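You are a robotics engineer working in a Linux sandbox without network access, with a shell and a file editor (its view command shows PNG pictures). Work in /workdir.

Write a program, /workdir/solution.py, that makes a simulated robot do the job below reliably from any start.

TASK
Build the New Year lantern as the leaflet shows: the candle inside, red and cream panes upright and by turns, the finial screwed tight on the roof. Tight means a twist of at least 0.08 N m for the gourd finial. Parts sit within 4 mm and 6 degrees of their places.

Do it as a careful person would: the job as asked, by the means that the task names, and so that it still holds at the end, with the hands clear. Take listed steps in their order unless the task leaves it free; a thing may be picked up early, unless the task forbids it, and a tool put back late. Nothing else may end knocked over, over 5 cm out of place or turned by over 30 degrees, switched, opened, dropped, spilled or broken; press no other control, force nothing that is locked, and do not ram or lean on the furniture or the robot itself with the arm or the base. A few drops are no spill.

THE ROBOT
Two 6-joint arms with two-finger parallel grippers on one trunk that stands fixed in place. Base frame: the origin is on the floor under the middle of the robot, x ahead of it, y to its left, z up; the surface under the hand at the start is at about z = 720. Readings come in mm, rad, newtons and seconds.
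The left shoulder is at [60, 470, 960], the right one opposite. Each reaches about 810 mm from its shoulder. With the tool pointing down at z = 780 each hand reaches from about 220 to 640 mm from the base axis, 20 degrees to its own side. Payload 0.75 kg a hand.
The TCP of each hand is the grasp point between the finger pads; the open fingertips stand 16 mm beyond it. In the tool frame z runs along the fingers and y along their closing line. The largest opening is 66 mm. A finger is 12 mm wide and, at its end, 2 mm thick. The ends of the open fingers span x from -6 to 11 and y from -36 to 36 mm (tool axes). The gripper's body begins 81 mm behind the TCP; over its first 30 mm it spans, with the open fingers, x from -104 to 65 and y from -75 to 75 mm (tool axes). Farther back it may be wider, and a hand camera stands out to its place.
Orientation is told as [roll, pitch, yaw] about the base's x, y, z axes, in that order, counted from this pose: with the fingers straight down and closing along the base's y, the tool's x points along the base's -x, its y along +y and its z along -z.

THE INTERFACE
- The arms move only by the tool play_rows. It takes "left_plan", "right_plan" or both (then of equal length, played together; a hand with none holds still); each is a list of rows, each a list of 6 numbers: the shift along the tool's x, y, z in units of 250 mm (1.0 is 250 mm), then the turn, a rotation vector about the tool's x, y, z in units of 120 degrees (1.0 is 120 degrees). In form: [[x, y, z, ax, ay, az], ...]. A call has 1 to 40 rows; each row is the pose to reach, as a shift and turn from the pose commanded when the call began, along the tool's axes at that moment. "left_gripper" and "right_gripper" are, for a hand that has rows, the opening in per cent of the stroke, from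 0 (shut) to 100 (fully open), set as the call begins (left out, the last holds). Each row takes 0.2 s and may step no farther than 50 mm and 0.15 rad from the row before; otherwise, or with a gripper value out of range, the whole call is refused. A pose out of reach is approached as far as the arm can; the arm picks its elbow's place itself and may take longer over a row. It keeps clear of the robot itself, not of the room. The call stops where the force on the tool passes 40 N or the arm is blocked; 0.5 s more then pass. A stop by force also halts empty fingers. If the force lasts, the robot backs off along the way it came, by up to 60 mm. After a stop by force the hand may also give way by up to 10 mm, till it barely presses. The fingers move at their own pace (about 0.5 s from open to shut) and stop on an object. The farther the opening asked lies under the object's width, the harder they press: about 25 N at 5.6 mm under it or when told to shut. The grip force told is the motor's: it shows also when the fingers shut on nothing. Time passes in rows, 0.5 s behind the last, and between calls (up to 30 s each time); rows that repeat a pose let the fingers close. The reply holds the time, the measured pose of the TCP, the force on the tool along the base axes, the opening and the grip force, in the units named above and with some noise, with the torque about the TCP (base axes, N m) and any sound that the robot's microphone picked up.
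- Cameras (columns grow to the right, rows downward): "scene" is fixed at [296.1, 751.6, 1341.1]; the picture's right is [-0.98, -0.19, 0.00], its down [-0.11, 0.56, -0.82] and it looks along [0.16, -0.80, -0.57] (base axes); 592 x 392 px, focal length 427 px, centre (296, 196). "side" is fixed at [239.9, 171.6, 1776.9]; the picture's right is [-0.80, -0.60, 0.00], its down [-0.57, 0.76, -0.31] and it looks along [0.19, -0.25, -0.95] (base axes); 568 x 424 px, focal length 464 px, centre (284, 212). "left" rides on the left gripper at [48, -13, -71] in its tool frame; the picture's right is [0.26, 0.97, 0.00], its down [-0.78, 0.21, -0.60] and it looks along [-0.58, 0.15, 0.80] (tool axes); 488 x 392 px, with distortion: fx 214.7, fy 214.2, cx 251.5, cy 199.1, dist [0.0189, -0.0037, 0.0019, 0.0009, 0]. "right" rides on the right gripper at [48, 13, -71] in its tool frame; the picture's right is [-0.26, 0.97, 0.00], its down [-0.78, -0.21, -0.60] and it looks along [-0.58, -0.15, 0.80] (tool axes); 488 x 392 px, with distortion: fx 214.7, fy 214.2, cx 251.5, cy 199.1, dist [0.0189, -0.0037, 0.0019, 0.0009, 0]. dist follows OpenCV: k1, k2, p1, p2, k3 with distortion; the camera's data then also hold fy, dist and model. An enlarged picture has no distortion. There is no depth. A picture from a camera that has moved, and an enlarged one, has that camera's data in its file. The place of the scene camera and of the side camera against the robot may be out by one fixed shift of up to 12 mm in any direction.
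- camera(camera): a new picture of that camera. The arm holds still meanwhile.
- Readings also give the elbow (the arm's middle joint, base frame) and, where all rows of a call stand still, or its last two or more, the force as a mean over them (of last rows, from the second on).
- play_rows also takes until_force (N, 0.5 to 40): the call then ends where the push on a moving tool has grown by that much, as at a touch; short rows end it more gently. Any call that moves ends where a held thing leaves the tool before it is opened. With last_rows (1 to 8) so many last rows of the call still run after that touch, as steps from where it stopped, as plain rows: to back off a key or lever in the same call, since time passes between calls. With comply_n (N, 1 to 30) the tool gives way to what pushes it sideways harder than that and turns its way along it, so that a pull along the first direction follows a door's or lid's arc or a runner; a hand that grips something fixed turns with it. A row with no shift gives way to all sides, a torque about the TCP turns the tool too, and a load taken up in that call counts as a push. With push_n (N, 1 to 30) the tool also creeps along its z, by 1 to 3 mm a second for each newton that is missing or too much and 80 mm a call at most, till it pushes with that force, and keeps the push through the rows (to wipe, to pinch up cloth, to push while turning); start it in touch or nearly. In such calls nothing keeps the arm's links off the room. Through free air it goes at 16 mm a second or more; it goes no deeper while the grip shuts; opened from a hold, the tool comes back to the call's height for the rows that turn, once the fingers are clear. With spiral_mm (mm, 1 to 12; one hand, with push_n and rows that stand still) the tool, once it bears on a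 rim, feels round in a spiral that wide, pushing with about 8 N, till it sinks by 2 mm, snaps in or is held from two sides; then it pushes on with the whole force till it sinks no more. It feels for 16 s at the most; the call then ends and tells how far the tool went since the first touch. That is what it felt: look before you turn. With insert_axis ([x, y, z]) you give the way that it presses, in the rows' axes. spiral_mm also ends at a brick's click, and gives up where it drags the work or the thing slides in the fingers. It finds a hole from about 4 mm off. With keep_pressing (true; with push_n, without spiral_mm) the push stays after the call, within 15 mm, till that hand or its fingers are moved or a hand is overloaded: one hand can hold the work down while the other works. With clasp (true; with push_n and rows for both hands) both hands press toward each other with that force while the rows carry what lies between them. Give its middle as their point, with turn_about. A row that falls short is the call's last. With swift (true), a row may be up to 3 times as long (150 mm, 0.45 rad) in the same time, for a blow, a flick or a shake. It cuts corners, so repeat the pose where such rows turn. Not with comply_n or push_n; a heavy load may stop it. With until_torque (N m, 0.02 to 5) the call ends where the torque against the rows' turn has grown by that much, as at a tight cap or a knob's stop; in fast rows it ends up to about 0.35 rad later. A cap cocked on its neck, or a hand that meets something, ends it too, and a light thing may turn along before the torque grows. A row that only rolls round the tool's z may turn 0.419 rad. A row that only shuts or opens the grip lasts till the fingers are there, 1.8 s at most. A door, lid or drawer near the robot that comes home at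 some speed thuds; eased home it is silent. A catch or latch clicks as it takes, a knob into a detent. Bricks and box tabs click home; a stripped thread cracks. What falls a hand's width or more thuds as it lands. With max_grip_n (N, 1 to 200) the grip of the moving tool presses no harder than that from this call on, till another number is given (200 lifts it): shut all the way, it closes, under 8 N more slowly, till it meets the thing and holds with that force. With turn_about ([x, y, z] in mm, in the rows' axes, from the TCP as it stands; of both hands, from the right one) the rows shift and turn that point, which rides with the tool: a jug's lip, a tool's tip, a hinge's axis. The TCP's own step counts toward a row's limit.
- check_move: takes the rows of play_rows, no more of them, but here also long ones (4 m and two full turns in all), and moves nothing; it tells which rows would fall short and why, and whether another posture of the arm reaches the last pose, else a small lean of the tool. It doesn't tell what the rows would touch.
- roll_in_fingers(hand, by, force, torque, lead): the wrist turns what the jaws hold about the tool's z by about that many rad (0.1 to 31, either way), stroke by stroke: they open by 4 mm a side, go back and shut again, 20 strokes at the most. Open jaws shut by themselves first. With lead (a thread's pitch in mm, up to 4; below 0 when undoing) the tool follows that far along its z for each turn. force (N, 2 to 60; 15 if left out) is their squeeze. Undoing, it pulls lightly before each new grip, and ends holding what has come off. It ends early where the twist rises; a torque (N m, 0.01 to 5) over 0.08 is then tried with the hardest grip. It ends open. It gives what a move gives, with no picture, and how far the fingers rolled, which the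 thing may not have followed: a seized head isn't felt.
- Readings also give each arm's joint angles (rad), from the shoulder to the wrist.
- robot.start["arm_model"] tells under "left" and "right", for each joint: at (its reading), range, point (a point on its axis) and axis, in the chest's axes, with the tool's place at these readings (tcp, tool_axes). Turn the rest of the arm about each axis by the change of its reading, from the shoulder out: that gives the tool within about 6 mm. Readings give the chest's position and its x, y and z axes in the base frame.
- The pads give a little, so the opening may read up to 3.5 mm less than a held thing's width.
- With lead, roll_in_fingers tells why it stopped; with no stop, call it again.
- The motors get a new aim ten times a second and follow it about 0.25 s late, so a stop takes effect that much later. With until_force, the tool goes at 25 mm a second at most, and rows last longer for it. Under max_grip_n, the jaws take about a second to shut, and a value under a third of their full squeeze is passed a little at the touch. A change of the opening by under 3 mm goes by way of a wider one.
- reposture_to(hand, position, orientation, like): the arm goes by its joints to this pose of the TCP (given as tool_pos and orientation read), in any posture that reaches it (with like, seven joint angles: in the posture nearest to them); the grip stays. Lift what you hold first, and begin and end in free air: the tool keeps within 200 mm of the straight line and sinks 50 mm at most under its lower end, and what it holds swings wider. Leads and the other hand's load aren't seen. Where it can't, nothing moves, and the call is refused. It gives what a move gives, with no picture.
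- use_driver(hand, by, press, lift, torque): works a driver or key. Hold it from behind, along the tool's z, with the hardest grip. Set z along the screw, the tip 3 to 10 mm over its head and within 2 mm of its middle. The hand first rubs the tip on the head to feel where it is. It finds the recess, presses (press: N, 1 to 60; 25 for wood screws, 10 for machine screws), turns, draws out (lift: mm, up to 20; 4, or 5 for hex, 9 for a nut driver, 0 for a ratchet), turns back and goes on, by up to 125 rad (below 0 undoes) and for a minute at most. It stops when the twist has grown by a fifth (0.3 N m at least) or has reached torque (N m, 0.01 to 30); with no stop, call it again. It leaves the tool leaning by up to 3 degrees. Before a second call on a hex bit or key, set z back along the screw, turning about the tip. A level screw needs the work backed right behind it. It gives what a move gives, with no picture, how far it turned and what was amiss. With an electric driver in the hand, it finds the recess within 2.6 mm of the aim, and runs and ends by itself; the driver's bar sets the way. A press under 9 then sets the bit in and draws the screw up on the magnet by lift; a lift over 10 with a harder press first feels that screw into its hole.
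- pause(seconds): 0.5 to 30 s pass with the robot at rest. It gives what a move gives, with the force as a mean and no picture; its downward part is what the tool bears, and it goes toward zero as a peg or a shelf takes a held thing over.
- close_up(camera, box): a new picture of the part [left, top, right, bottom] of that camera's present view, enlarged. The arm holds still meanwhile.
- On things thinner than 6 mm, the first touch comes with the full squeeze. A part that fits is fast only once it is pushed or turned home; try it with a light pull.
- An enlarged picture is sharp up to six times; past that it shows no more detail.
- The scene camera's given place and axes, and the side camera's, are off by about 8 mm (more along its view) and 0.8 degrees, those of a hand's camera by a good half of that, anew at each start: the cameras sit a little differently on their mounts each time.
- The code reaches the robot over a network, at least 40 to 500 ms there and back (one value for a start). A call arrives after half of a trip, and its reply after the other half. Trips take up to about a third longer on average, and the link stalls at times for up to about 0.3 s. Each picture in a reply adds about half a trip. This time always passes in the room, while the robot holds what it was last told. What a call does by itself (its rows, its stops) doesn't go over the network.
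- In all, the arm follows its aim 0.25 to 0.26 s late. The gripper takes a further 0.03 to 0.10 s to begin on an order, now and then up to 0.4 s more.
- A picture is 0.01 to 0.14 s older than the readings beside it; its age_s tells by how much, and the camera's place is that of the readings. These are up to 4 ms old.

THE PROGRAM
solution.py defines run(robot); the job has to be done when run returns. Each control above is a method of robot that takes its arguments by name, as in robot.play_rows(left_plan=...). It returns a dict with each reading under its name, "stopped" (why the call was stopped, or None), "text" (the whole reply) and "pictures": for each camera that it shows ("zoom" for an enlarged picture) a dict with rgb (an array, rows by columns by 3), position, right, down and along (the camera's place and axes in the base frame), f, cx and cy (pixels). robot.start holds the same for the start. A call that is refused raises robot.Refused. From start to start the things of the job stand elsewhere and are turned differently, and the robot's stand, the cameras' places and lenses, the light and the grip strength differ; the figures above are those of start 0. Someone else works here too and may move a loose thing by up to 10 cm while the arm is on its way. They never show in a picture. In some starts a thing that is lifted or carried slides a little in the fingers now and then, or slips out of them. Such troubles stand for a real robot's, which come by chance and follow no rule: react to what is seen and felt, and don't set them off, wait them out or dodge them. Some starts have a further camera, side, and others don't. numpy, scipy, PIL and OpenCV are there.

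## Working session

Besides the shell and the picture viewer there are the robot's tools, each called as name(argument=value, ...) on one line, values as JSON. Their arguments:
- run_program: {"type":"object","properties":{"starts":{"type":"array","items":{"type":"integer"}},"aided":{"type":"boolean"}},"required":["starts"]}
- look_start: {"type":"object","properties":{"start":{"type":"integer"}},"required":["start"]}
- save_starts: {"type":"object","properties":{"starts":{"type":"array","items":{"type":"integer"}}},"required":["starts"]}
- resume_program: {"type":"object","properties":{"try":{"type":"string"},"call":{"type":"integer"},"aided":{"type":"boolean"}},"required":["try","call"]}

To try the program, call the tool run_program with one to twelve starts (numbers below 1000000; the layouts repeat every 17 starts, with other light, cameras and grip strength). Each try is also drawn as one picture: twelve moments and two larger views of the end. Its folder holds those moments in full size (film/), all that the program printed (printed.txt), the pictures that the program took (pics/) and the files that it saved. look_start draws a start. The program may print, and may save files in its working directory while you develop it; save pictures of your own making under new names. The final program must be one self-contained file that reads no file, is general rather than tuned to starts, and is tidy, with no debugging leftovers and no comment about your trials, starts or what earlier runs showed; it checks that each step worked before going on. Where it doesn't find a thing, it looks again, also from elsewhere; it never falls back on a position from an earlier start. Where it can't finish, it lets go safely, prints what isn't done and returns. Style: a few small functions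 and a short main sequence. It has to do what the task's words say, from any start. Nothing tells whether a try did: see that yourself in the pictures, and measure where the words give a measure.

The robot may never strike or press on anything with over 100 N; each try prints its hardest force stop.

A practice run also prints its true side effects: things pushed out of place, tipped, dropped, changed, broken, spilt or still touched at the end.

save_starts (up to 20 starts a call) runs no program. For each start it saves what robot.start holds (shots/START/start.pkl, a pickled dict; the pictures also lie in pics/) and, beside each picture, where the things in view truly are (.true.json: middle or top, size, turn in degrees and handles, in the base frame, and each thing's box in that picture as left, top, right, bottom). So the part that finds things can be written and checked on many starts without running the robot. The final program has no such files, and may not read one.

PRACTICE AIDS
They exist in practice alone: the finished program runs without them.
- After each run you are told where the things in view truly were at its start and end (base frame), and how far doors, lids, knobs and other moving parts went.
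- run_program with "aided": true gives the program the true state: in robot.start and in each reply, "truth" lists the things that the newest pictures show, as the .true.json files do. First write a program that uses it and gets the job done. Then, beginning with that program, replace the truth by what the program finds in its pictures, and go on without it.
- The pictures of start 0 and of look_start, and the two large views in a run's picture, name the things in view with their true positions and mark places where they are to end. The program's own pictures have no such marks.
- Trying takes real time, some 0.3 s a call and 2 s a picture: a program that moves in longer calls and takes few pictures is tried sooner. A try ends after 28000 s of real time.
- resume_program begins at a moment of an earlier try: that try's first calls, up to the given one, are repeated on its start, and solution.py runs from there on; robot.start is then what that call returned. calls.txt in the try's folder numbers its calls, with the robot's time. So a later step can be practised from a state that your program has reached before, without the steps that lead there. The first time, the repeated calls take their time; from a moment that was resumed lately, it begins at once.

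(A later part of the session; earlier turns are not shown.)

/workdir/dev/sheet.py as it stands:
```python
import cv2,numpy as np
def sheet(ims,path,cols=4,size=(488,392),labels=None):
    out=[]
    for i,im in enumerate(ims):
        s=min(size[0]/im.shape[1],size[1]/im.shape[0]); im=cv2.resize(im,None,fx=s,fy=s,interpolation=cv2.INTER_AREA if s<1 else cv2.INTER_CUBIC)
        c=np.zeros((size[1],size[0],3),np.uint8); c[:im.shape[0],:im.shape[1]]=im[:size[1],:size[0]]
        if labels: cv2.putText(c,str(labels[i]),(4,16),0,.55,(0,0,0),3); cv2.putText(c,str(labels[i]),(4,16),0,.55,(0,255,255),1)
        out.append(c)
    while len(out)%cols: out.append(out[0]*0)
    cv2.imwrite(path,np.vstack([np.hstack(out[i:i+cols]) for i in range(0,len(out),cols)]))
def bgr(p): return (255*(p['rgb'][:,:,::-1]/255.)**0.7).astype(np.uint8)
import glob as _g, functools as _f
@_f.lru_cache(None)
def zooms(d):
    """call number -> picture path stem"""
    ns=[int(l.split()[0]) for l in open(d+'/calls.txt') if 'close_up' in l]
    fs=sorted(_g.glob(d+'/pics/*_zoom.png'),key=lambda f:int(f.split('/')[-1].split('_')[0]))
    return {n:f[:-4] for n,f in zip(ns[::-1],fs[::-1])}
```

```bash
cd /workdir && cat src/f_look.py src/g_moves.py
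```

```text
# ---------------------------------------------------------------- the things of the job

def grasp(point, tilt, yaw=0.0):
    """The tool's pose in a thing's axes, with the pads at this point; angles in degrees."""
    return pose(point) @ turned(yaw * DEG) @ turned(np.pi - tilt * DEG, Y) @ pose(-PAD)


# turns: how many turns about its axis look alike; skin: points that show its tint; floor: how high over
# the table it waits; askew: by how many degrees it may lean there; rack: what hides its foot there;
# widths: what the shut fingers may measure on it.
Kind = namedtuple('Kind', 'name shape turns tint skin floor askew rack widths opening grasps')
ROUND = 24
RACK = solid_shape(block([-10, 10], [-28, 28], [-5, 15.5]))
TRUNK = solid_shape(block([40, 180], [-420, 420], [TABLE, 838]))
BASE = Kind('base', base_shape(), 6, 'red', circle(38, 19, 12), 0, 0.2, None, [13.8], 28,
            [grasp((x, y, 30), tilt) for y in (-SLOT, SLOT) for x, tilt in ((5, 25), (5, 35), (0, 43), (-7, 48))])
CANDLE = Kind('candle', candle_shape(), ROUND, 'pale', lathe([(10, 25), (10, 45)], 4), 5, 0.4, None, [38], 58,
              [grasp((0, 0, 40), tilt) for tilt in (20, 30)])
POST = Kind('post', post_shape(), ROUND, 'red', block([0], [0], range(40, 130, 15)), 6, 0.6, RACK, [11], 25,
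            [grasp((0, 0, 113), tilt) for tilt in (25, 30)])
RED = Kind('red pane', pane_shape(True), 2, 'red', block([0], [-17, 17], [75, 90, 105]), 5, 2.5, RACK, [5], 22,
           [grasp((0, 0, 106), tilt, 90) for tilt in (0, 12, -12, 25, -25)])
CREAM = RED._replace(name='cream pane', shape=pane_shape(False), tint='pale')
CROWN = Kind('crown', crown_shape(), 6, 'red', circle(63, 9, 12), 13, 4, None, [11.8], 28,
             [grasp((4, y, 10), tilt) for y in (-SLOT, SLOT) for tilt in (22, 30)])
ROOF = Kind('roof', roof_shape(), 6, 'red', circle(40, 28, 12), 5, 1, None, [23.4], 40,
            [grasp((0, 0, 63), tilt, yaw) for tilt in (5, 15, 22) for yaw in (0, 20, 40)])
FINIAL = Kind('finial', finial_shape(), ROUND, 'gold', lathe([(5, 6), (5, 16)], 4), 3, 0.5, None, [24.6, 15], 42,
              [grasp((0, 0, 11), tilt) for tilt in (30, 38, 44, 49)])
# depth: how deep a kind's seat is; slack: from how far off it finds it; rise: from how high it comes down.
Way = namedtuple('Way', 'depth slack rise')
WAY_IN = {'candle': Way(7, 1.6, 22), 'post': Way(17, 1.8, 32), 'red pane': Way(18, 1.6, 156), 'cream pane': Way(18, 1.6, 156),
          'crown': Way(17, 2.5, 32), 'roof': Way(9, 2.0, 24), 'finial': Way(4, 1.2, 19)}
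BY_THE_KNOB = [grasp((0, 0, 31), tilt) for tilt in range(46, 59, 3)]   # the finial where it stands far out
FROM_ABOVE = [grasp((-PAD[0], 0, 10), 0)]   # the finial on the axis about which the wrist rolls


class Thing(Frame):
    def __init__(self, known, kind):
        super().__init__(known, None, pose(), doubt(0, 0))
        self.kind, self.shape, self.found, self.rack = kind, kind.shape, False, None
        self.origin, self.seat, self.tries, self.done = None, None, 0, False

    def expect(self, T, shift, turn):
        """Sets it standing about there."""
        askew = self.kind.askew
        self.put(None, T, doubt([shift, shift, 1.0 if self.kind is BASE else 3.0], [askew, askew, turn]))

    def sits(self):
        """Whether it sits straight, its foot and middle near their places; a further try may be less exact."""
        points, turn = [0 * Z, self.shape.ball[0][2] * Z], between(self.seat, self.T)[3:]
        off = np.linalg.norm(apply(self.T, points) - apply(self.seat, points), axis=1).max()
        return off < min(2.4 + 0.4 * self.tries, 4.0) and length(turn * [1, 1, self.kind.turns < ROUND]) < 5 * DEG

    def alike(self):
        return [turned(k * 2 * np.pi / self.kind.turns) for k in range(self.kind.turns)]


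def model_noise(shape, T):
    """How far a fit may be off for the model's own errors: most along the line of sight."""
    middle, size = shape.ball
    sight = inv(T)[:3, 3] - middle
    A = adjoint(pose(middle)) * doubt(0.12, 8 / size)
    depth = np.r_[sight * 0.22 / size, 0, 0, 0]
    return A @ A.T + np.outer(depth, depth)


class Scene:
    """The arms and the things, and what the hand cameras tell of them."""
    GOOD = 0.45

    def __init__(self, robot):
        self.robot, self.known = robot, Filter()
        self.left, self.right = self.arms = [Arm(robot, self.known, side) for side in ('left', 'right')]
        kinds = [BASE, CANDLE] + 6 * [POST] + 3 * [RED] + 3 * [CREAM] + [CROWN, ROOF, FINIAL]
        self.things = [Thing(self.known, kind) for kind in kinds]

    def all(self, *kinds):
        return [thing for thing in self.things if thing.kind.name in [kind.name for kind in kinds]]

    def other(self, arm):
        return self.right if arm is self.left else self.left

    def blockers(self, arm, thing=None):
        """What may hide a thing from this arm's camera, in the camera's axes."""
        eye, other = inv(arm.camera.pose), self.other(arm)
        bodies = [(arm.shape(case=False), arm.pose, 0.8), (other.shape(), other.pose, 2.0), (TRUNK, pose(), 2.0)]
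        bodies += [(t.shape, t.pose, 0.3) for t in self.things if t.found and t is not thing]
        bodies += [(thing.rack, thing.pose, 0.0)] if thing and thing.rack else []
        return [(shape, eye @ T, grow) for shape, T, grow in bodies]

    def zoom(self, arm, *things):
        """An enlarged picture of where the things are expected; None if that is out of view."""
        corners, full = [], np.array([488, 392])
        for thing in things:
            T, _, spread = self.known.relate(arm.camera, thing)
            points = apply(T, thing.shape.cloud)
            uv = [251, 199] + 216 * points[:, :2] / np.maximum(points[:, 2:], 1)
            uv = uv[((uv > 0) & (uv < full)).all(1)]
            stray = np.sqrt(np.trace(spread[:3, :3]) + np.trace(spread[3:, 3:]) * thing.shape.ball[1] ** 2)
            margin = 6 + 216 * stray / np.linalg.norm(points, axis=1).mean()
            corners += [uv.min(0) - margin, uv.max(0) + margin] if len(uv) > 10 else []
        if not corners:
            return None
        low, high = np.clip([np.min(corners, 0), np.max(corners, 0)], 0, full)
        size = full * max(((high - low) / full).max(), 0.2)
        corner = np.clip((low + high - size) / 2, 0, full - size)
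        return arm.picture(np.r_[corner, corner + size])

    def measure(self, arm, view, thing, least=GOOD):
        """Fits the thing in a picture and, if that fits well, learns from it. Gives the score."""
        T, _, spread = self.known.relate(arm.camera, thing)
        noise = model_noise(thing.shape, T)
        found, score, info = track(view, thing.shape, T, spread + noise, self.blockers(arm, thing))
        if score >= least:
            self.known.correct(arm.camera, thing, found, info, noise)
        return score

    def look(self, arm, thing, *beside, wide=False):
        """Lists which are seen, of a thing and those beside it; wide makes room for them in the picture."""
        view = self.zoom(arm, thing, *beside[:wide * len(beside)])
        return [t for t in (*beside, thing) if view and self.measure(arm, view, t) >= self.GOOD]

    def look_at_fingers(self, arm):
        """Finds how the camera sits on the hand."""
        view, noise = arm.picture(), np.diag(doubt(0.2, 0.3) ** 2)
        T, _, spread = self.known.relate(arm.camera, arm.hand)
        found, score, info = track(view, arm.shape(case=False), T, spread + noise, ())
        if score >= self.GOOD:
            self.known.correct(arm.camera, arm.hand, found, info, noise)
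        return score >= self.GOOD

    def guesses(self, arm, view, kind):
        """Poses on the table where the picture has a kind's tint and outline, the likeliest first."""
        eye, blockers, best = inv(arm.camera.pose), self.blockers(arm), []
        grid = np.mgrid[190:850:2.5, -560:560:2.5, :1].reshape(3, -1).T + (TABLE + kind.floor) * Z
        grid = grid[view.shows(apply(eye, grid + kind.shape.ball[0])) & (apply(eye, grid)[:, 2] < 600)]
        grid = grid[view.tint(kind.tint, apply(eye, grid[:, None] + kind.skin)).mean(1) > 0.5]
        yaws = {ROUND: [0], 6: range(0, 60, 5), 2: [0]}[kind.turns]
        patch = (grid[:, :2] // 35) @ [1000, 1]
        for spots in (grid[patch == p] for p in np.unique(patch)):
            scored = []
            for T in (pose(spots.mean(0)) @ turned(yaw * DEG) for yaw in yaws):
                hiding = blockers + ([(kind.rack, eye @ T, 0.0)] if kind.rack else [])
                line = Outline(view, kind.shape, eye @ T, hiding, 1 + len(kind.shape.rows) // 300)
                if line.amount > kind.shape.ball[1] * 1.3:
                    steps = np.c_[apply(inv(T), spots), 0 * spots]
                    scores = sweep(view, line, eye @ T, steps, 2 if kind.shape.ball[1] > 85 else 1)
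                    scored.append((scores.max(), T @ nudge(steps[scores.argmax()])))
            best += sorted(scored, key=lambda guess: -guess[0])[:1]
        return sorted(best, key=lambda guess: -guess[0])

    def confirm(self, arm, thing, T):
        """Looks closely whether the thing stands about there, and takes it in if so."""
        thing.rack = thing.kind.rack
        thing.put(arm.camera, inv(arm.camera.pose) @ T, doubt([4, 4, 2], [thing.kind.askew + 0.4] * 2 + [3]))
        view = self.zoom(arm, thing)
        if view is None:
            return False
        start, _, spread = self.known.relate(arm.camera, thing)
        start, score, _ = track(view, thing.shape, start, spread, self.blockers(arm, thing))
        if score < self.GOOD or view.tint(thing.kind.tint, apply(start, thing.kind.skin)).mean() < 0.5:
            return False
        thing.expect(T, 40, 20 * (thing.kind.turns < ROUND))
        T, _, spread = self.known.relate(arm.camera, thing)
        noise = model_noise(thing.shape, start)
        found, score, info = fit(view, thing.shape, start, T, spread + noise, self.blockers(arm, thing))
        twin = any(t.found and apart(t.pose, arm.camera.pose @ found) < 20 for t in self.things if t.parent is None)
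        thing.found = score >= self.GOOD + 0.05 and not twin
        if thing.found:
            self.known.correct(arm.camera, thing, found, info, noise)
        return thing.found

    def taken(self, arm, kind, T):
        """Whether things already found stand there, or in front of it."""
        skin, eye = apply(T, kind.skin), arm.camera.pose[:3, 3]
        hidden = np.zeros(len(skin), bool)
        for t in (t for t in self.things if t.found):
            hidden |= t.shape.hides(apply(inv(t.pose), skin), apply(inv(t.pose), eye), 2.0)
        return hidden.mean() > 0.45

    def search(self, arm, kinds):
        """Looks for the missing things of these kinds from where the hand is, near ones first."""
        view, eye, misses = arm.picture(), arm.camera.pose[:3, 3], 0
        guesses = [(score - length(T[:3, 3] - eye) / 400, kind, T) for kind in kinds if self.missing(kind)
                   for score, T in self.guesses(arm, view, kind) if score > 0.35]
        for _, kind, T in sorted(guesses, key=lambda guess: -guess[0]):
            if misses < 4 and self.missing(kind) and not self.taken(arm, kind, T):
                misses += not self.confirm(arm, self.missing(kind)[0], T)

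    def missing(self, *kinds):
        return [thing for thing in self.all(*kinds) if not thing.found]


# ---------------------------------------------------------------- getting about

LIMB = solid_shape(lathe([(40, -20), (40, FORE)], 8))


class Cell(Scene):
    """Moves the arms so that they keep clear of the things and of each other."""

    def bodies(self, arm, T, opening=None):
        q = arm.joints(T)
        forearm = arm.links.stand.T @ pose(forward(q)[2][2], spin(q[0] * Z) @ spin((q[1] + q[2]) * Y))
        return [(arm.shape(opening), T), (LIMB, forearm)]

    def gaps(self, arm, T, opening=None, ignore=None, loaded=False):
        """How far the arm at T keeps from each obstacle; loaded counts in what it holds, and the table."""
        other = self.other(arm)
        own = self.bodies(arm, T, opening) + ([(arm.held.shape, T @ arm.held.T)] if loaded and arm.held else [])
        rest = [(t.shape, t.pose, 0) for t in self.things if t.found and t is not arm.held and t is not ignore]
        rest += [(shape, P, 15) for shape, P in self.bodies(other, other.pose)] + [(TRUNK, pose(), 8)]
        gaps = [min(shape.gap(obstacle, inv(S) @ P) for shape, S in own) - margin for obstacle, P, margin in rest]
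        return np.array(gaps + [apply(S, shape.cloud)[:, 2].min() - TABLE - 20 for shape, S in own if loaded])

    def choose(self, arm, poses, rise=0.0, opening=None, ignore=None, room=15.0, extra=0.0):
        """The cost and index of the easiest of these tool poses that keeps clear, also when raised."""
        costs = [max(arm.strain(T), arm.strain(raised(T, rise))) for T in poses]
        costs, best = np.array(costs) + extra, (np.inf, None)
        for i in np.argsort(costs):
            if costs[i] >= best[0]:
                break
            gap = min(self.gaps(arm, raised(poses[i], height), opening, ignore).min() for height in {0, rise / 2, rise})
            cost = costs[i] + 1.5 * max(1 - gap / room, 0)
            if gap > room / 8 and cost < best[0]:
                best = cost, i
        return best

    def home(self, arm):
        return arm.radial(np.array([300, 380 * arm.sign, 1030.0]), 25 * DEG)

    def routes(self, arm, A, B):
        top, home = max(A[2, 3], B[2, 3]), self.home(arm)
        yield arm.arc(A, B)
        for via in [], [home]:
            for rise in 0, 35, 70, 110, 160:
                vias = [raised(A, top + rise - A[2, 3])] + via + [raised(B, top + rise - B[2, 3])]
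                for k in 0, -1:
                    while arm.strain(vias[k]) > 2.0 and vias[k][2, 3] > (A, B)[k][2, 3] + 10:
                        vias[k] = raised(vias[k], -10)
                legs = [arm.arc(a, b) for a, b in zip(vias, vias[1:])]
                yield arm.line(A, vias[0]) + sum(legs, []) + arm.line(vias[-1], B)

    def room_on(self, arm, path, opening, wanted, least):
        """The least room on a path: 1 if the gaps are as wanted, 0 if they only just do. It gives up under least."""
        needed = np.minimum(wanted - 3, 2)
        room, last, stride = np.inf, arm.pose, 6
        for T in (arm.tool(q) for a, b in zip(path, path[1:]) for q in np.linspace(a, b, 7)[1:]):
            gone = between(last, T)
            if room > least and length(gone[:3]) + 150 * length(gone[3:]) > stride:
                gaps = self.gaps(arm, T, opening, loaded=True)
                room, last, stride = min(room, *(gaps - needed) / (wanted - needed)), T, max(gaps.min() - 14, 5)
        return room

    def route(self, arm, B, opening):
        """The first route to B that has room, or the roomiest."""
        A, best = arm.pose, (-np.inf, None)
        wide = max(arm.width, opening or 0)
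        wanted = np.min([self.gaps(arm, T, wide, loaded=True) for T in (A, B)], 0).clip(max=20) - 3
        for path in self.routes(arm, A, B):
            best = max(best, (self.room_on(arm, path, wide, wanted, best[0]), path), key=lambda route: route[0])
            if best[0] >= 1:
                break
        if best[0] < 0:
            raise Trouble('no free way for the %s arm' % arm.side)
        return best[1]

    def travel(self, arm, B, opening=None):
        """Goes to B through free air; after a stop it rises a little and sets out anew."""
        for _ in range(3):
            stopped = arm.follow(self.route(arm, B, opening), opening)
            if arm.held:
                self.loosen(arm, 2)
            if not stopped:
                return
            arm.glide(raised(arm.pose, 25))
        raise Trouble('the %s arm was stopped on its way' % arm.side)

    def withdraw(self):
        for arm in self.arms:
            if not within(self.home(arm), arm.pose, doubt(20, 6)):
                self.travel(arm, self.home(arm))

    def loosen(self, arm, amount):
        """Allows for a held thing having slid in the fingers."""
        arm.held.blur(amount * doubt([1.0, 0.12, 1.0], [0.25, 1.5, 0.4]), pose(PAD))

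    def vantage(self, arm, point, distance, tilt=30, turn=0):
        """The tool's pose that shows a point just beyond the fingertips; angles in degrees."""
        T = arm.radial(point, tilt * DEG, turn * DEG)
        return T @ pose(-apply(arm.camera.T, distance * unit(np.array([0, -0.45, 1]))))

    def view(self, arm, point, distance, tilt=30, turn=0, room=30.0):
        """Goes to look at a point, as nearly as it can from this distance and direction; tells whether it could."""
        ways = [(d, t, a) for d in (0, 30, 60, 100) for t in (0, -12, 12, 24) for a in (0, -20, 20, -40, 40)]
        poses = [self.vantage(arm, point, distance + d, tilt + t, turn + a) for d, t, a in ways]
        _, i = self.choose(arm, poses, 0, 66, room=room, extra=np.abs(ways) @ [0.006, 0.015, 0.01])
        if i is not None:
            self.travel(arm, poses[i], 66)
        return i is not None
```

```bash
cd /workdir && cat dev/hooks.py dev/x_main.py dev/x_fin.py dev/ov.py; ls runs/028_start23 runs/028_start23/film
```

```text
# ================================================================ DEV HOOKS
import pickle, time, os, sys
np.set_printoptions(precision=2, suppress=True, linewidth=200)
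_LOG = open('log.txt', 'w'); _N = [0, 0]; _TRUTH = {}; _CLOCK = [0]
def _real():
    os.utime('log.txt'); return os.path.getmtime('log.txt') - _T0
_T0 = os.path.getmtime('log.txt')
def log(*a):
    print('[%d %.0f %.0f]' % (_N[0], _CLOCK[0], _real()), *a, file=_LOG, flush=True)
def wrap(a, period=2 * np.pi): return (a + period / 2) % period - period / 2
def six(e): return '%s %s' % (e[:3].round(1), (e[3:] / DEG).round(1))
class Spy:
    def __init__(s, r): s.r = r; s.start = r.start; s.Refused = r.Refused
    def __getattr__(s, k):
        if k in ('r',) or k.startswith('__'): raise AttributeError(k)
        f = getattr(s.r, k)
        def g(**kw):
            out = f(**kw); _N[0] += 1; _CLOCK[0] = out.get('clock', _CLOCK[0])
            if out.get('truth'):
                _TRUTH['last'] = out['truth']
                with open('truth.pkl', 'ab') as fh: pickle.dump((_N[0], _CLOCK[0], out['truth']), fh)
            if out.get('stopped'): log('STOPPED', k, out['stopped'])
            if k not in ('close_up', 'camera'):
                t = out['text']
                for line in t.split('\n'):
                    if line and 'joints allow' not in line and not line.startswith(('clock', 'left_', 'right_', 'chest', 'truth')): log('   text:', line[:300])
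            return out
        return g
def bgr(v): return (255 * (np.clip(v.image[:, :, ::-1], 0, 255) / 255.) ** 0.7).astype(np.uint8)
os.makedirs('ov', exist_ok=True)
_track, _last = track, {}
def track(view, shape, T, spread, blockers):
    out = _track(view, shape, T, spread, blockers)
    _last.update(view=view, shape=shape, T=T, spread=spread, blockers=blockers, out=out)
    return out
def overlay(tag):
    v, out = _last['view'], _last['out']; im = bgr(v)
    line = Outline(v, _last['shape'], out[0], _last['blockers'])
    for q in line.uv: cv2.circle(im, (int(q[0] * 16), int(q[1] * 16)), 10, (0, 255, 0), -1, cv2.LINE_AA, 4)
    cv2.putText(im, '%d %s %.2f' % (_N[0], tag, out[1]), (4, 385), 0, .55, (0, 0, 0), 3); cv2.putText(im, '%d %s %.2f' % (_N[0], tag, out[1]), (4, 385), 0, .55, (0, 255, 255), 1)
    _N[1] += 1; cv2.imwrite('ov/%04d_%d.jpg' % (_N[0], _N[1]), im, [1, 88])
    with open('fits.pkl', 'ab') as f:
        pickle.dump(dict(n=_N[0], tag=tag, T=_last['T'], spread=_last['spread'], out=out, bl=[(getattr(b[0], 'tag', None), b[1], b[2]) for b in _last['blockers']]), f)
    return line.amount
_gs = gripper_shape
def gripper_shape(o, c=0):
    s = _gs(o, c); s.tag = ('grip', o, c); return s
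for _k in BASE, CANDLE, POST, RED, CREAM, CROWN, ROOF, FINIAL: _k.shape.tag = _k.name
RACK.tag = 'rack'
def wrapm(cls, name):
    def deco(f):
        old = getattr(cls, name)
        setattr(cls, name, lambda *a, **k: f(old, *a, **k))
    return deco
def nm(s, t): return '%s%d' % (t.kind.name, s.things.index(t))
@wrapm(Scene, 'measure')
def _(old, s, arm, view, thing, *a, **k):
    sc = old(s, arm, view, thing, *a, **k); am = overlay(arm.side[0] + ' ' + nm(s, thing))
    log('    measure', arm.side[0], nm(s, thing), 'score %.2f amount %d f %d' % (sc, am, view.f), 'moved', six(between(_last['T'], _last['out'][0])), 'sd', six(np.sqrt(np.diag(_last['spread']))))
    return sc
@wrapm(Scene, 'look_at_fingers')
def _(old, s, arm):
    ok = old(s, arm); overlay('fingers'); log('fingers', arm.side, '%.2f' % _last['out'][1], arm.camera.T[:3, 3]); return ok
@wrapm(Scene, 'confirm')
def _(old, s, arm, thing, T):
    n = _N[0]; ok = old(s, arm, thing, T)
    if _N[0] > n: overlay('confirm %s %s' % (thing.kind.name, ok)); log('  confirm', thing.kind.name, T[:3, 3], ok, '%.2f' % _last['out'][1], thing.pose[:3, 3] if ok else '')
    return ok
@wrapm(Scene, 'guesses')
def _(old, s, arm, view, kind):
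    g = old(s, arm, view, kind); log(' guesses', arm.side, kind.name, len(g), np.array([x[0] for x in g[:8]])); return g
@wrapm(Cell, 'travel')
def _(old, s, arm, B, *a, **k):
    t = time.process_time(); old(s, arm, B, *a, **k); log('  travel', arm.side[0], B[:3, 3].round(), 'err', six(between(B, arm.pose)), 'q', arm.links.read, 'cpu %.1f' % (time.process_time() - t))
def truth(*names):
    for t in _TRUTH.get('last', []):
        if not names or any(n in t['name'] for n in names): log('      TRUE', t['name'], t['centre'], 'yaw', t['yaw'], 'tilt', t['tilt'], t['foot_top_z'])
def report(s):
    for t in s.things:
        if t.found: log('   thing', nm(s, t), apply(t.pose, [0, 0, t.shape.ball[0][2]]).round(1), 'foot %.1f yaw %.1f lean %.1f' % (t.pose[2, 3], heading(t.pose[:, 0]) / DEG, lean(t.pose) / DEG))
        else: log('   MISSING', nm(s, t))
def dump(s):
    F = s.known.frames; ix = lambda f: None if f is None else F.index(f)
    st = dict(P=s.known.P, start=_START[0], n=_N[0], extra={k: v for k, v in s.__dict__.items() if isinstance(v, (int, float, str, np.ndarray))},
              frames=[dict(errors=f.errors, read=f.read) if isinstance(f, Links) else dict(T=f.T, parent=ix(f.parent)) for f in F],
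              things=[(t.found, t.rack is not None) for t in s.things], more=[dict(origin=t.origin, seat=t.seat, tries=t.tries, done=t.done) for t in s.things],
              arms=[dict(sag=a.sag, play=a.play, command=a.command, told=a.told, width=a.width, held=ix(a.held), reply={k: v for k, v in a.reply.items() if k != 'pictures'}) for a in s.arms])
    pickle.dump(st, open('state_%d.pkl' % _N[0], 'wb')); log('STATE saved', _N[0])
_START = [None]
def restore(robot, path):
    st = pickle.load(open(path, 'rb')); robot.start = _START[0] = st['start']; s = Job(robot); F = s.known.frames; _N[0] = st['n']
    s.known.P = st['P']; s.__dict__.update(st['extra'])
    for f, d in zip(F, st['frames']):
        f.__dict__.update(d)
        if 'parent' in d: f.parent = None if d['parent'] is None else F[d['parent']]
    for t, (found, rack) in zip(s.things, st['things']): t.found, t.rack = found, t.kind.rack if rack else None
    for t, d in zip(s.things, st.get('more', ())): t.__dict__.update(d)
    for a, d in zip(s.arms, st['arms']):
        a.__dict__.update(d); a.held = None if d['held'] is None else F[d['held']]
    return s
def fresh(robot):
    st = dict(robot.start); st['pictures'] = {k: dict(v, rgb=v['rgb'][:8, :8]) for k, v in st['pictures'].items()}; _START[0] = st
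    return Job(robot)
@wrapm(Hands, 'steer')
def _(old, s, arm, host, target, watch, *a, **k):
    moving = arm.held or arm.hand
    def w():
        m0 = between(host.pose @ target, moving.pose); ok = bool(watch()); log('   steer', arm.side[0], nm(s, host), ok, 'before', six(m0), 'after', six(between(host.pose @ target, moving.pose))); return ok
    r = old(s, arm, host, target, w, *a, **k); log('  steered', r); return r
@wrapm(Arm, 'grip')
def _(old, a, o, **k):
    T = a.pose; r = old(a, o, **k); log('  grip', a.side[0], o, 'width', a.width, 'force', a.reply[a.side + '_finger_force'], 'moved', six(between(T, a.pose))); return r
@wrapm(Hands, 'lift')
def _(old, s, arm, thing, G, h):
    r = old(s, arm, thing, G, h); log('  lifted', nm(s, thing), r, 'pad in thing', apply(inv(thing.T), PAD), 'lean %.1f' % (lean(thing.pose) / DEG)); return r
@wrapm(Hands, 'lower')
def _(old, s, arm, host, seat, depth):
    r = old(s, arm, host, seat, depth); log('  pressed', r, six(between(host.pose @ seat, arm.held.pose)), 'force', arm.reply[arm.side + '_ft_force']); return r
@wrapm(Hands, 'take')
def _(old, s, arm, t, plan, *a):
    log('TAKE', nm(s, t), 'at', t.pose[:3, 3], 'cost %.2f' % plan.cost)
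    if plan.cost < np.inf: log('  plan', arm.side[0], 'tilt %.0f z %.0f' % (180 - lean(plan.grasp) / DEG, apply(plan.grasp, PAD)[2]), 'q', arm.joints(t.pose @ plan.grasp), 'goal', plan.goal[:3, 3], arm.joints(plan.goal @ plan.grasp))
    return old(s, arm, t, plan, *a)
@wrapm(Job, 'fit_in')
def _(old, s, arm, thing, host, seat, *a, **k):
    if thing.done: return True
    log('FIT', nm(s, thing)); r = old(s, arm, thing, host, seat, *a, **k)
    log('FITTED', r, nm(s, thing), 'at', apply(thing.pose, [0, 0, thing.shape.ball[0][2]]), 'in host', thing.T[:3, 3], 'off %.1f' % length((thing.T - seat)[:2, 3]), 'lean %.1f' % (lean(thing.T) / DEG))
    near(apply(thing.pose, thing.shape.ball[0])); truth('base'); dump(s); return r
def near(p):
    t = min(_TRUTH.get('last', []), key=lambda t: length(p - t['centre']), default=None)
    if t: log('      TRUE', t['name'], t['centre'], 'yaw', t['yaw'], 'tilt', t['tilt'], t['foot_top_z'])
@wrapm(Job, 'carry_out')
def _(old, s, step):
    import traceback
    def logged():
        try: step()
        except Exception: log('FAILED', traceback.format_exc()); dump(s); raise
    logged.__name__ = step.__name__
    log('STEP', step.__name__); r = old(s, logged); dump(s); audit(s, step.__name__)
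    if not r or step.__name__ in ('get_ready', 'withdraw'): report(s)
    return r
def audit(s, tag):
    if not _TRUTH: return
    s.robot.camera(camera='scene'); tt = _TRUTH['last']; b = [t for t in tt if 'base' in t['name']]
    if b and tag not in ('get_ready', 'draw_base_near'):
        c = np.array(b[0]['centre'][:2]); log('AUDIT', tag, 'base', b[0]['centre'], b[0]['yaw'], [(t['name'].replace('lantern ', ''), round(length(t['centre'][:2] - c), 1), t['centre'][2], t['tilt']) for t in tt if length(t['centre'][:2] - c) < 80 and t is not b[0]])
def steps(job, names):
    for name in names:
        if not job.carry_out(getattr(job, name)): break
@wrapm(Arm, 'follow')
def _(old, a, path, *ar, **k):
    d = dict(side=a.side, n=_N[0], q0=a.links.read.copy(), path=np.array([a.links.reading(q) for q in path]), sag=a.sag.copy(), play=a.play.copy(), free=k.get('free', True), held=a.held and a.held.kind.name, c0=inverse(inv(a.shoulder) @ a.command))
    r = old(a, path, *ar, **k); d.update(q1=a.links.read.copy(), stopped=r)
    with open('moves.pkl', 'ab') as f: pickle.dump(d, f)
    if len(path) < 12: log('     move', a.side[0], len(path), 'by', ((d['path'][-1] - d['q0']) * 1e3).round(), 'miss', ((d['q1'] - d['path'][-1]) * 1e3).round(1))
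    return r
@wrapm(Hands, 'attempt')
def _(old, s, action, arm, thing, *a):
    def act(*a):
        try: return action(*a)
        except Slipped as e:
            log('SLIPPED', e, nm(s, thing), 'believed', thing.pose[:3, 3], 'width', arm.width); print('SLIPPED', nm(s, thing), _N[0]); dump(s); raise
    return old(s, act, arm, thing, *a)
@wrapm(Hands, 'find_again')
def _(old, s, arm, thing):
    log('FIND AGAIN', nm(s, thing), thing.pose[:3, 3]); print('FIND AGAIN', nm(s, thing), _N[0]); old(s, arm, thing); log('FOUND AGAIN', thing.pose[:3, 3])
@wrapm(Scene, 'search')
def _(old, s, arm, kinds):
    dump(s); return old(s, arm, kinds)
@wrapm(Hands, 'leave')
def _(old, s, arm, thing, host, seat):
    log('  release at', six(between(host.pose @ seat, thing.pose))); r = old(s, arm, thing, host, seat)
    log('  left', r, six(between(seat, thing.T)), 'middle', apply(inv(seat) @ thing.T, thing.shape.ball[0][2] * Z) - thing.shape.ball[0][2] * Z); return r
@wrapm(Hands, 'inspect')
def _(old, s, arm, thing, host):
    r = old(s, arm, thing, host); log('  inspect', nm(s, thing), r, six(between(thing.seat, thing.T)), 'hand', apply(inv(host.pose @ thing.seat) @ arm.pose, PAD)); return r
@wrapm(Arm, 'roll')
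def _(old, a, angle, *ar, **k):
    q = a.links.read[5]; stop = old(a, angle, *ar, **k); r = a.reply
    log('    roll %.2f q6 %.3f -> %.3f lag %.1f' % (angle, q, a.links.read[5], 1e3 * wrap(inverse(inv(a.shoulder) @ a.command)[5] - a.links.read[5])), 'torque', r['right_wrist_torque'], 'force', r['right_ft_force'], 'w', a.width, 'grip', r['right_finger_force']); return stop
@wrapm(Job, 'finial_height')
def _(old, s, arm):
    z = old(s, arm); log('FINIAL on roof', s.finial.T[:3, 3], 'lean %.1f' % (lean(s.finial.T) / DEG), 'hand', apply(inv(s.roof.pose), arm.pose[:3, 3]), 'roof', six(between(pose(9 * Z), s.roof.T)), 'base yaw %.1f' % (heading(s.base.pose[:, 0]) / DEG)); truth('base', 'roof'); return z
ALL = ['get_ready', 'draw_base_near', 'put_candle', 'put_posts', 'put_panes', 'put_crown', 'put_roof', 'fetch_finial', 'put_finial', 'withdraw']
@wrapm(Arm, 'bear')
def _(old, a, force):
    T = a.pose; old(a, force); r = a.reply
    log('    grip bear', force, 'moved', six(between(T, a.pose)), 'force', r['right_ft_force'], 'torque', r['right_wrist_torque'], 'w', a.width)

_run, _Job = run, Job
def run(robot):
    spy = Spy(robot); st = dict(robot.start); st['pictures'] = {k: dict(v, rgb=v['rgb'][:8, :8]) for k, v in st['pictures'].items()}; _START[0] = st
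    _run(spy)
STATE='/workdir/runs/023_start4/state_467.pkl'
def explore(self):
    arm, finial = self.right, self.finial
    self.observe(self.left, 200)
    self.persist(self.start_finial, self.right, self.finial)
    arm.glide(raised(arm.pose, 21))
    def note(tag):
        r = arm.reply; t = _TRUTH['last']; g = lambda k: [x for x in t if k in x['name']]; b = g('base')[0]
        log('NOTE', tag, 'q6 %.3f w %.1f' % (arm.links.read[5], arm.width), 'tz %.3f' % (-arm.told[:3, 2] @ r['right_wrist_torque']), 'f', r['right_ft_force'], 'z %.1f' % (apply(inv(self.roof.pose), arm.pose[:3, 3])[2] - 10 - finial.T[2, 3]),
            'crown', (g('crown')[0]['yaw'] - b['yaw'] + 30) % 60 - 30, 'fin', [(g('roof')[0]['yaw'] - x['yaw']) % 360 for x in g('finial')], (np.array(g('crown')[0]['centre']) - b['centre']).astype(int).tolist()[:2], 'panes', [int(p['tilt']) for p in g('pane') if 'tray' not in p['name']])
    def step(a, n=1):
        arm.play_rows([[0, 0, 0, 0, 0, a]] * n); note('step %.2f' % a); return -arm.told[:3, 2] @ arm.reply['right_wrist_torque']
    for force in 8, 8, 14, 20, 25, 14, 14, 14:
        if finial.T[2, 3] < HOME + 1.6: break
        self.wind_back(arm)
        arm.grip(0); note('gripped'); arm.bear(force); note('borne %d' % force)
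        arm.roll(STROKE - arm.links.read[5], until_torque=0.1); note('stroke')
        arm.bear(0); self.finial_height(arm)
    dump(self)
    stop = False
    for _ in range(3):
        self.wind_back(arm); idle = np.mean([step(0.03) for i in range(6)]); arm.grip(0); arm.bear(20); note('borne')
        for k in range(3):
            stop = arm.roll(1.6, 0.08, until_torque=0.06); note('slow')
            if stop: break
        if stop: break
        arm.bear(0); self.finial_height(arm)
    for force, limit in (25, 0.12), (30, 0.16):
        arm.bear(force); note('borne'); 
        for i in range(14):
            if step(0.03) - idle > limit:
                for k in range(3): arm.note(self.robot.pause(seconds=0.5)); note('pause')
                break
        arm.bear(0); note('eased'); self.finial_height(arm); note('open')
        self.wind_back(arm); step(0.04); arm.grip(0)
    self.let_go(arm, finial)
Job.explore = explore

def run(robot):
    job = restore(Spy(robot), STATE)
    log('STEP put_finial')
    steps(job, ['explore', 'withdraw'])
"""ov.py run from to [cols] [pattern] -> tmp/ov.png"""
import sys,glob,cv2
sys.path.insert(0,'/workdir/dev')
from sheet import *
d=glob.glob('/workdir/runs/'+sys.argv[1]+'*')[0]
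ns=set()
for a in sys.argv[2].split(','):
    a=[int(x) for x in a.split('-')]; ns|=set(range(a[0],a[-1]+1))
fs=sorted(glob.glob(d+'/ov/*.jpg'),key=lambda f:int(f.split('_')[-1][:-4]))
fs=[f for f in fs if int(f.split('/')[-1][:4]) in ns]
ims=[cv2.imread(f) for f in fs]
have={int(f.split('/')[-1][:4]) for f in fs}
for n in sorted(ns-have):
    for f in [zooms(d)[n]+'.png'] if n in zooms(d) else []: ims.append((255*(cv2.imread(f)/255.)**.7).astype(np.uint8))
cols=int(sys.argv[3]) if len(sys.argv)>3 else min(4,len(ims)); k=float(sys.argv[4]) if len(sys.argv)>4 else 1
sheet(ims,'/workdir/tmp/ov.png',cols,(int(488*k),int(392*k)))
runs/028_start23:
calls.txt
film
film.png
fits.pkl
log.txt
moves.pkl
ov
pics
printed.txt
solution.py
state_101.pkl
state_102.pkl
state_105.pkl
state_109.pkl
state_112.pkl
state_114.pkl
state_117.pkl
state_119.pkl
state_122.pkl
state_124.pkl
state_127.pkl
state_134.pkl
state_137.pkl
state_14.pkl
state_141.pkl
state_144.pkl
state_146.pkl
state_150.pkl
state_152.pkl
state_155.pkl
state_157.pkl
state_160.pkl
state_167.pkl
state_170.pkl
state_174.pkl
state_177.pkl
state_179.pkl
state_183.pkl
state_185.pkl
state_188.pkl
state_190.pkl
state_194.pkl
state_201.pkl
state_204.pkl
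state_207.pkl
state_210.pkl
state_212.pkl
state_216.pkl
state_218.pkl
state_22.pkl
state_221.pkl
state_223.pkl
state_227.pkl
state_234.pkl
state_237.pkl
state_241.pkl
state_245.pkl
state_247.pkl
state_251.pkl
state_253.pkl
state_256.pkl
state_258.pkl
state_261.pkl
state_268.pkl
state_271.pkl
state_275.pkl
state_278.pkl
state_280.pkl
state_284.pkl
state_286.pkl
state_289.pkl
state_291.pkl
state_294.pkl
state_301.pkl
state_304.pkl
state_307.pkl
state_310.pkl
state_312.pkl
state_316.pkl
state_318.pkl
state_32.pkl
state_321.pkl
state_323.pkl
state_326.pkl
state_328.pkl
state_335.pkl
state_338.pkl
state_342.pkl
state_345.pkl
state_347.pkl
state_351.pkl
state_353.pkl
state_356.pkl
state_358.pkl
state_361.pkl
state_368.pkl
state_371.pkl
state_375.pkl
state_378.pkl
state_380.pkl
state_384.pkl
state_386.pkl
state_389.pkl
state_391.pkl
state_394.pkl
state_40.pkl
state_401.pkl
state_404.pkl
state_408.pkl
state_411.pkl
state_413.pkl
state_417.pkl
state_419.pkl
state_422.pkl
state_424.pkl
state_427.pkl
state_434.pkl
state_437.pkl
state_44.pkl
state_441.pkl
state_444.pkl
state_446.pkl
state_450.pkl
state_452.pkl
state_455.pkl
state_457.pkl
state_460.pkl
state_467.pkl
state_470.pkl
state_474.pkl
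state_477.pkl
state_479.pkl
state_483.pkl
state_485.pkl
state_488.pkl
state_490.pkl
state_493.pkl
state_500.pkl
state_503.pkl
state_507.pkl
state_510.pkl
state_512.pkl
state_516.pkl
state_518.pkl
state_521.pkl
state_523.pkl
state_526.pkl
state_533.pkl
state_536.pkl
state_540.pkl
state_543.pkl
state_545.pkl
state_549.pkl
state_551.pkl
state_554.pkl
state_556.pkl
state_559.pkl
state_561.pkl
state_563.pkl
state_59.pkl
state_7.pkl
state_86.pkl
state_89.pkl
truth.pkl

runs/028_start23/film:
00_0s.png
01_42s.png
02_80s.png
03_134s.png
04_189s.png
05_280s.png
06_395s.png
07_552s.png
08_685s.png
09_849s.png
10_998s.png
11_1048s.png
```

```bash
cd /workdir && grep -n "" runs/028_start23/log.txt | sed -n '60,150p' | cut -c1-220
```

```text
60:[45 80 172]    thing post6 [452.8 242.8 799.8] foot 727.8 yaw 0.0 lean 0.3
61:[45 80 172]    thing post7 [452.5 163.4 799.1] foot 727.1 yaw 0.0 lean 0.2
62:[45 80 172]    thing red pane8 [ 439.1 -368.8  786.8] foot 724.9 yaw -0.7 lean 2.6
63:[45 80 172]    thing red pane9 [ 439.5 -287.2  787.5] foot 725.6 yaw -0.9 lean 2.7
64:[45 80 172]    thing red pane10 [ 497.6 -451.4  786.6] foot 724.7 yaw -0.1 lean 4.0
65:[45 80 172]    thing cream pane11 [ 438.3 -450.5  787.5] foot 725.5 yaw -0.5 lean 3.0
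66:[45 80 172]    thing cream pane12 [ 493.6 -287.4  787.1] foot 725.1 yaw -0.8 lean 2.7
67:[45 80 172]    thing cream pane13 [ 492.  -369.4  787.5] foot 725.6 yaw -0.7 lean 2.8
68:[45 80 172]    thing crown14 [678.5 352.5 737.5] foot 728.6 yaw 18.1 lean 7.8
69:[45 80 172]    thing roof15 [ 613.8 -370.6  765.6] foot 725.1 yaw 29.5 lean 0.1
70:[45 80 172]    MISSING finial16
71:[45 80 172] STEP draw_base_near
72:[45 80 173] TAKE base0 at [537.36 -55.36 719.4 ] cost 0.47
73:[45 80 173]   plan r tilt 25 z 30 q [ 0.64  1.15  0.92 -0.09  0.64  0.18] goal [290. -72. 720.] [ 0.83  0.84  1.56  0.64  0.49 -1.28]
74:[46 89 185]   travel r [ 570. -106.  793.] err [0.8 0.7 0.6] [-0.1  0.1 -0. ] q [ 0.65  1.09  0.92 -0.09  0.69  0.14] cpu 0.1
75:[47 89 188]     measure r base0 score 0.78 amount 664 f 321 moved [0.1 0.3 0.2] [ 0.1 -0.1  0. ] sd [1.4 1.4 1.1] [0.2 0.2 1. ]
76:[48 92 192]      move r 6 by [ -0.  59.   1.  -9. -63.  10.] miss [-0.5  3.4 -4.2  0.4  2.3 -2.7]
77:[49 92 195]     measure r base0 score 0.71 amount 516 f 304 moved [-0.  -0.4  0.4] [-0.  -0.   0.1] sd [0.4 0.4 0.4] [0.2 0.2 0.2]
78:[49 92 195]    steer r base0 True before [ 0.1 -0.3  0.9] [ 0.   0.1 -0.1] after [0.3 0.  1.1] [ 0.   0.1 -0.1]
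79:[49 92 195]   steered True
80:[50 94 199]   grip r 0 width 13.6 force 31.3 moved [ 0.1 -0.3 -0. ] [-0. -0.  0.]
81:[51 96 205]      move r 2 by [ 0. -6.  1.  1.  5. -1.] miss [-0.   5.2 -0.7  0.5 -0.6 -0.3]
82:[52 96 209]     measure r base0 score 0.72 amount 445 f 297 moved [0.2 0.  1.2] [-0.1 -0.5 -0.2] sd [2.1 0.5 1.6] [0.5 2.3 0.7]
83:[52 96 209]   lifted base0 True pad in thing [  5.17 -60.66  28.72] lean 0.2
84:[54 104 231]     measure r base0 score 0.71 amount 444 f 304 moved [ 0.   0.1 -0. ] [ 0.  -0.1 -0. ] sd [0.3 0.3 0.3] [0.2 0.2 0.2]
85:[55 106 236]      move r 2 by [-1.  4.  0.  7. -3. -8.] miss [ 2.7 -3.4 -0.9 -4.6  0.4  3.8]
86:[56 107 239]   grip r 28 width 28.3 force 0.0 moved [0.  0.1 0. ] [ 0.   0.1 -0. ]
87:[57 110 243]      move r 7 by [  0. -80.   1. -74.  66.  86.] miss [-0.6  1.4  1.1 -6.5  0.6  2.9]
88:[58 114 250]   travel r [ 249. -137.  912.] err [-1.  -0.3  0.9] [-0.1  0.1 -0.2] q [ 1.07  0.23  1.89 -0.02  0.7  -0.01] cpu 0.1
89:[59 114 252]     measure r base0 score 0.85 amount 1939 f 475 moved [ 0.8  0.3 -0.2] [0.  0.  0.6] sd [3.7 3.5 1.5] [0.3 0.3 2.3]
90:[59 114 252] STATE saved 59
91:[60 114 255] STEP put_candle
92:[61 119 261]   travel r [ 187. -233.  973.] err [-1.1  0.2  0.2] [ 0. -0.  0.] q [ 1.13 -0.43  2.35 -0.08  0.59  0.09] cpu 0.0
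93:[61 119 261] FIT candle1
94:[61 119 262] TAKE candle1 at [524.44 164.18 722.82] cost 1.22
95:[61 119 262]   plan l tilt 30 z 40 q [-0.4   1.21  0.78 -0.54  1.27  1.89] goal [291.43 -73.36 740.12] [-1.09  0.96  1.21 -0.46  0.54  0.83]
96:[62 127 273]   travel l [526. 166. 831.] err [ 1.7 -0.6  1.9] [0.2 0.  0.1] q [-0.4   1.11  0.77 -0.5   1.4   1.82] cpu 0.2
97:[63 127 276]     measure l candle1 score 0.65 amount 287 f 584 moved [ 0.3 -0.3  2.5] [-0.   0.1  0.1] sd [2.2 2.2 1.7] [0.5 0.5 0.3]
98:[64 131 280]      move l 9 by [ -1.  91.   9. -15. -88.  50.] miss [ 0.2  4.5 -3.6  3.4  5.2 -0.2]
99:[65 131 282]     measure l candle1 score 0.73 amount 291 f 467 moved [ 0.1 -0.3  0.9] [-0.1  0.1 -0.1] sd [0.5 0.7 0.7] [0.3 0.3 0.3]
100:[65 131 282]    steer l candle1 True before [ 1.1 -0.9  1.2] [0.4 0.1 0. ] after [ 1.6 -1.1  2. ] [ 0.3  0.2 -0.1]
101:[66 132 284]      move l 2 by [ 0. -4.  1. -5. -1.  1.] miss [ 0.6 -0.4  0.1 -0.8 -1.   4. ]
102:[67 132 286]     measure l candle1 score 0.73 amount 292 f 475 moved [0.1 0.  0.1] [-0.1  0.1 -0. ] sd [0.3 0.6 0.4] [0.3 0.2 0.3]
103:[67 132 286]    steer l candle1 True before [ 0.1  0.3 -0.3] [-0.1 -0.   0.2] after [ 0.   0.3 -0.3] [-0.1  0.   0.2]
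104:[67 132 286]   steered True
105:[68 134 289]   grip l 0 width 36.4 force 30.7 moved [-0.3 -0.2 -0.6] [ 0.1  0.1 -0.1]
106:[69 137 296]      move l 8 by [ -0. -76.  -8.  11.  72. -45.] miss [-0.5  3.6 -3.7  3.4  3.7 -2.5]
107:[70 137 298]     measure l candle1 score 0.74 amount 264 f 447 moved [ 0.   0.3 -0.2] [ 1.5 -0.4  0.1] sd [1.2 2.  1.6] [2.  1.2 0.7]
108:[70 137 298]   lifted candle1 True pad in thing [ 0.25  0.63 40.08] lean 1.8
109:[71 145 317]   travel l [292. -71. 812.] err [-1.9 -0.4 -0.7] [-0.1 -0.3  0.2] q [-1.09  0.91  1.24 -0.45  0.58  0.83] cpu 0.9
110:[72 145 320]     measure l base0 score 0.84 amount 513 f 435 moved [-0.   0.3 -0.8] [ 0. -0.  0.] sd [1.4 1.3 1.2] [0.3 0.3 0.3]
111:[72 145 320]     measure l candle1 score 0.79 amount 264 f 435 moved [-0.1 -0.1  0. ] [-0.6  0.3 -0. ] sd [1.5 2.6 2. ] [2.6 1.6 1. ]
112:[73 145 323]     measure r base0 score 0.78 amount 1740 f 650 moved [ 0.2 -0.6 -0.2] [-0.   0.1 -0.1] sd [1.3 1.  1.3] [0.2 0.2 0.2]
113:[73 145 323]     measure r candle1 score 0.87 amount 247 f 650 moved [0.5 0.8 0.2] [-0.3 -0.1 -0.1] sd [1.3 0.8 1.1] [0.4 0.3 0.9]
114:[74 148 328]      move l 4 by [ -1.  32. -17.  14.   2. -16.] miss [ 0.4  1.7  2.9 -1.6  2.1  2.4]
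115:[75 148 330]     measure l base0 score 0.84 amount 459 f 467 moved [-0.1  0.  -0.1] [0. 0. 0.] sd [0.4 0.3 0.4] [0.1 0.2 0.2]
116:[75 148 330]     measure l candle1 score 0.76 amount 264 f 467 moved [-0.1 -0.3 -0.2] [ 0.   0.  -0.1] sd [0.3 0.5 0.3] [0.3 0.3 0.9]
117:[76 148 332]     measure r base0 score 0.79 amount 1646 f 709 moved [ 0.  -0.1 -0.3] [ 0.  0. -0.] sd [0.7 0.5 0.8] [0.1 0.1 0.1]
118:[76 148 332]     measure r candle1 score 0.87 amount 245 f 709 moved [ 0.3  0.2 -0.1] [-0.1 -0.1 -0.1] sd [1.2 0.6 1.1] [0.3 0.3 0.9]
119:[76 148 332]    steer l base0 True before [-0.   1.9 -2.1] [ 0.3  0.  -0.1] after [ 0.   2.  -1.9] [ 0.3  0.  -0.3]
120:[77 150 336]      move l 2 by [-1. -1. -3.  4. -3. -8.] miss [ -1.9  -0.2   3.7   8.9  -4.6 -11.7]
121:[78 150 338]     measure l base0 score 0.83 amount 473 f 467 moved [-0.   0.1  0.1] [-0.  0. -0.] sd [0.3 0.2 0.3] [0.1 0.2 0.1]
122:[78 150 338]     measure l candle1 score 0.77 amount 263 f 467 moved [-0.1 -0.3 -0.2] [ 0.   0.  -0.1] sd [0.3 0.5 0.3] [0.2 0.2 0.9]
123:[79 150 341]     measure r base0 score 0.79 amount 1649 f 705 moved [-0.1 -0.1 -0.3] [ 0.  0. -0.] sd [0.6 0.4 0.7] [0.1 0.1 0.1]
124:[79 150 341]     measure r candle1 score 0.87 amount 245 f 705 moved [ 0.3  0.2 -0.3] [-0.1 -0.  -0.1] sd [1.2 0.6 1.1] [0.2 0.2 0.8]
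125:[79 150 341]    steer l base0 True before [ 0.3  0.8 -1.2] [ 0.1 -0.2  0.3] after [ 0.3  0.9 -1.2] [ 0.1 -0.2  0.2]
126:[79 150 341]   steered True
127:[80 154 347]      move l 6 by [  1.  24.  -2. -26. -18.  30.] miss [-0.  -5.2  0.8  1.8  0.5 -1.7]
128:[80 154 347]   pressed True [ 0.1 -0.7  1.7] [-0.2 -0.   0. ] force [-0.8, -0.5, 0.5]
129:[81 155 352]      move l 2 by [ 0.  5. -1. -2. -1.  2.] miss [ 0.7 -3.2 -4.   2.3  6.8 -0.4]
130:[82 157 356]      move l 2 by [-1.  3.  4. -2. -7.  0.] miss [-0.2 -4.6  0.8  1.8 -1.8 -6.1]
131:[82 157 356]   release at [ 0.1 -0.9  1.5] [-0.2  0.1  0.3]
132:[83 158 358]   grip l 58 width 58.4 force 0.0 moved [ 2.4 -0.6  0.6] [-0.1  0.2  0.1]
133:[84 161 364]      move l 10 by [  -0. -110.  -22.   86.  120. -102.] miss [ 0.7 -4.9  9.3 -4.9 -4.8  8.5]
134:[85 161 366]     measure l base0 score 0.81 amount 683 f 604 moved [-0.2 -0.2  0. ] [-0.1  0.1 -0. ] sd [0.6 0.5 0.5] [0.1 0.2 0.2]
135:[85 161 366]     measure l candle1 score 0.67 amount 287 f 604 moved [ 0.3 -0.5  0.5] [ 0.3 -0.1  0. ] sd [0.7 0.9 1.2] [1.5 1.5 0.7]
136:[86 161 369]     measure r base0 score 0.78 amount 1830 f 736 moved [-0.8 -0.  -0.7] [ 0.   0.1 -0.1] sd [0.7 0.5 0.7] [0.1 0.1 0.2]
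137:[86 161 369]     measure r candle1 score 0.83 amount 300 f 736 moved [-0.2  0.2  0.5] [-0.3  0.  -0.1] sd [1.2 0.7 1.2] [0.3 0.3 0.7]
138:[86 161 369]   inspect candle1 True [ 0.4 -0.1  0.9] [ 0.1 -0.  -0. ] hand [ 0.69  2.51 99.69]
139:[86 161 369]   left True [ 0.4 -0.1  0.9] [ 0.1 -0.  -0. ] middle [ 0.37 -0.14  0.9 ]
140:[86 161 369] FITTED True candle1 at [291.87 -74.68 776.98] in host [ 0.1  -0.37 21.1 ] off 0.4 lean 0.1
141:[86 161 369]       TRUE battery candle [290.0, -71.0, 776.0] yaw -59.0 tilt 0 [740.0, 813.0]
142:[86 161 369]       TRUE lantern base [289.0, -71.0, 739.0] yaw -29.0 tilt 0 [720.0, 758.0]
143:[86 161 369] STATE saved 86
144:[86 161 369] STATE saved 86
145:[87 161 372] AUDIT put_candle base [289.0, -71.0, 739.0] -29.0 [('battery candle', 1.0, 776.0, 0)]
146:[87 161 372] STEP fetch_finial
147:[88 167 378]   travel r [ 300. -380. 1030.] err [ 0.1  0.4 -1. ] [-0.1 -0.2 -0. ] q [ 0.38 -0.42  2.08 -0.01  1.04 -0.03] cpu 0.1
148:[89 172 385]   travel l [544. 263. 951.] err [-0.2 -0.2 -1.6] [-0.  -0.1  0.1] q [-0.41  0.53  1.35  0.04  0.87 -0.03] cpu 0.1
149:[89 172 385] STATE saved 89
150:[90 172 387]  guesses left finial 5 [0.53 0.39 0.33 0.29 0.24]
```

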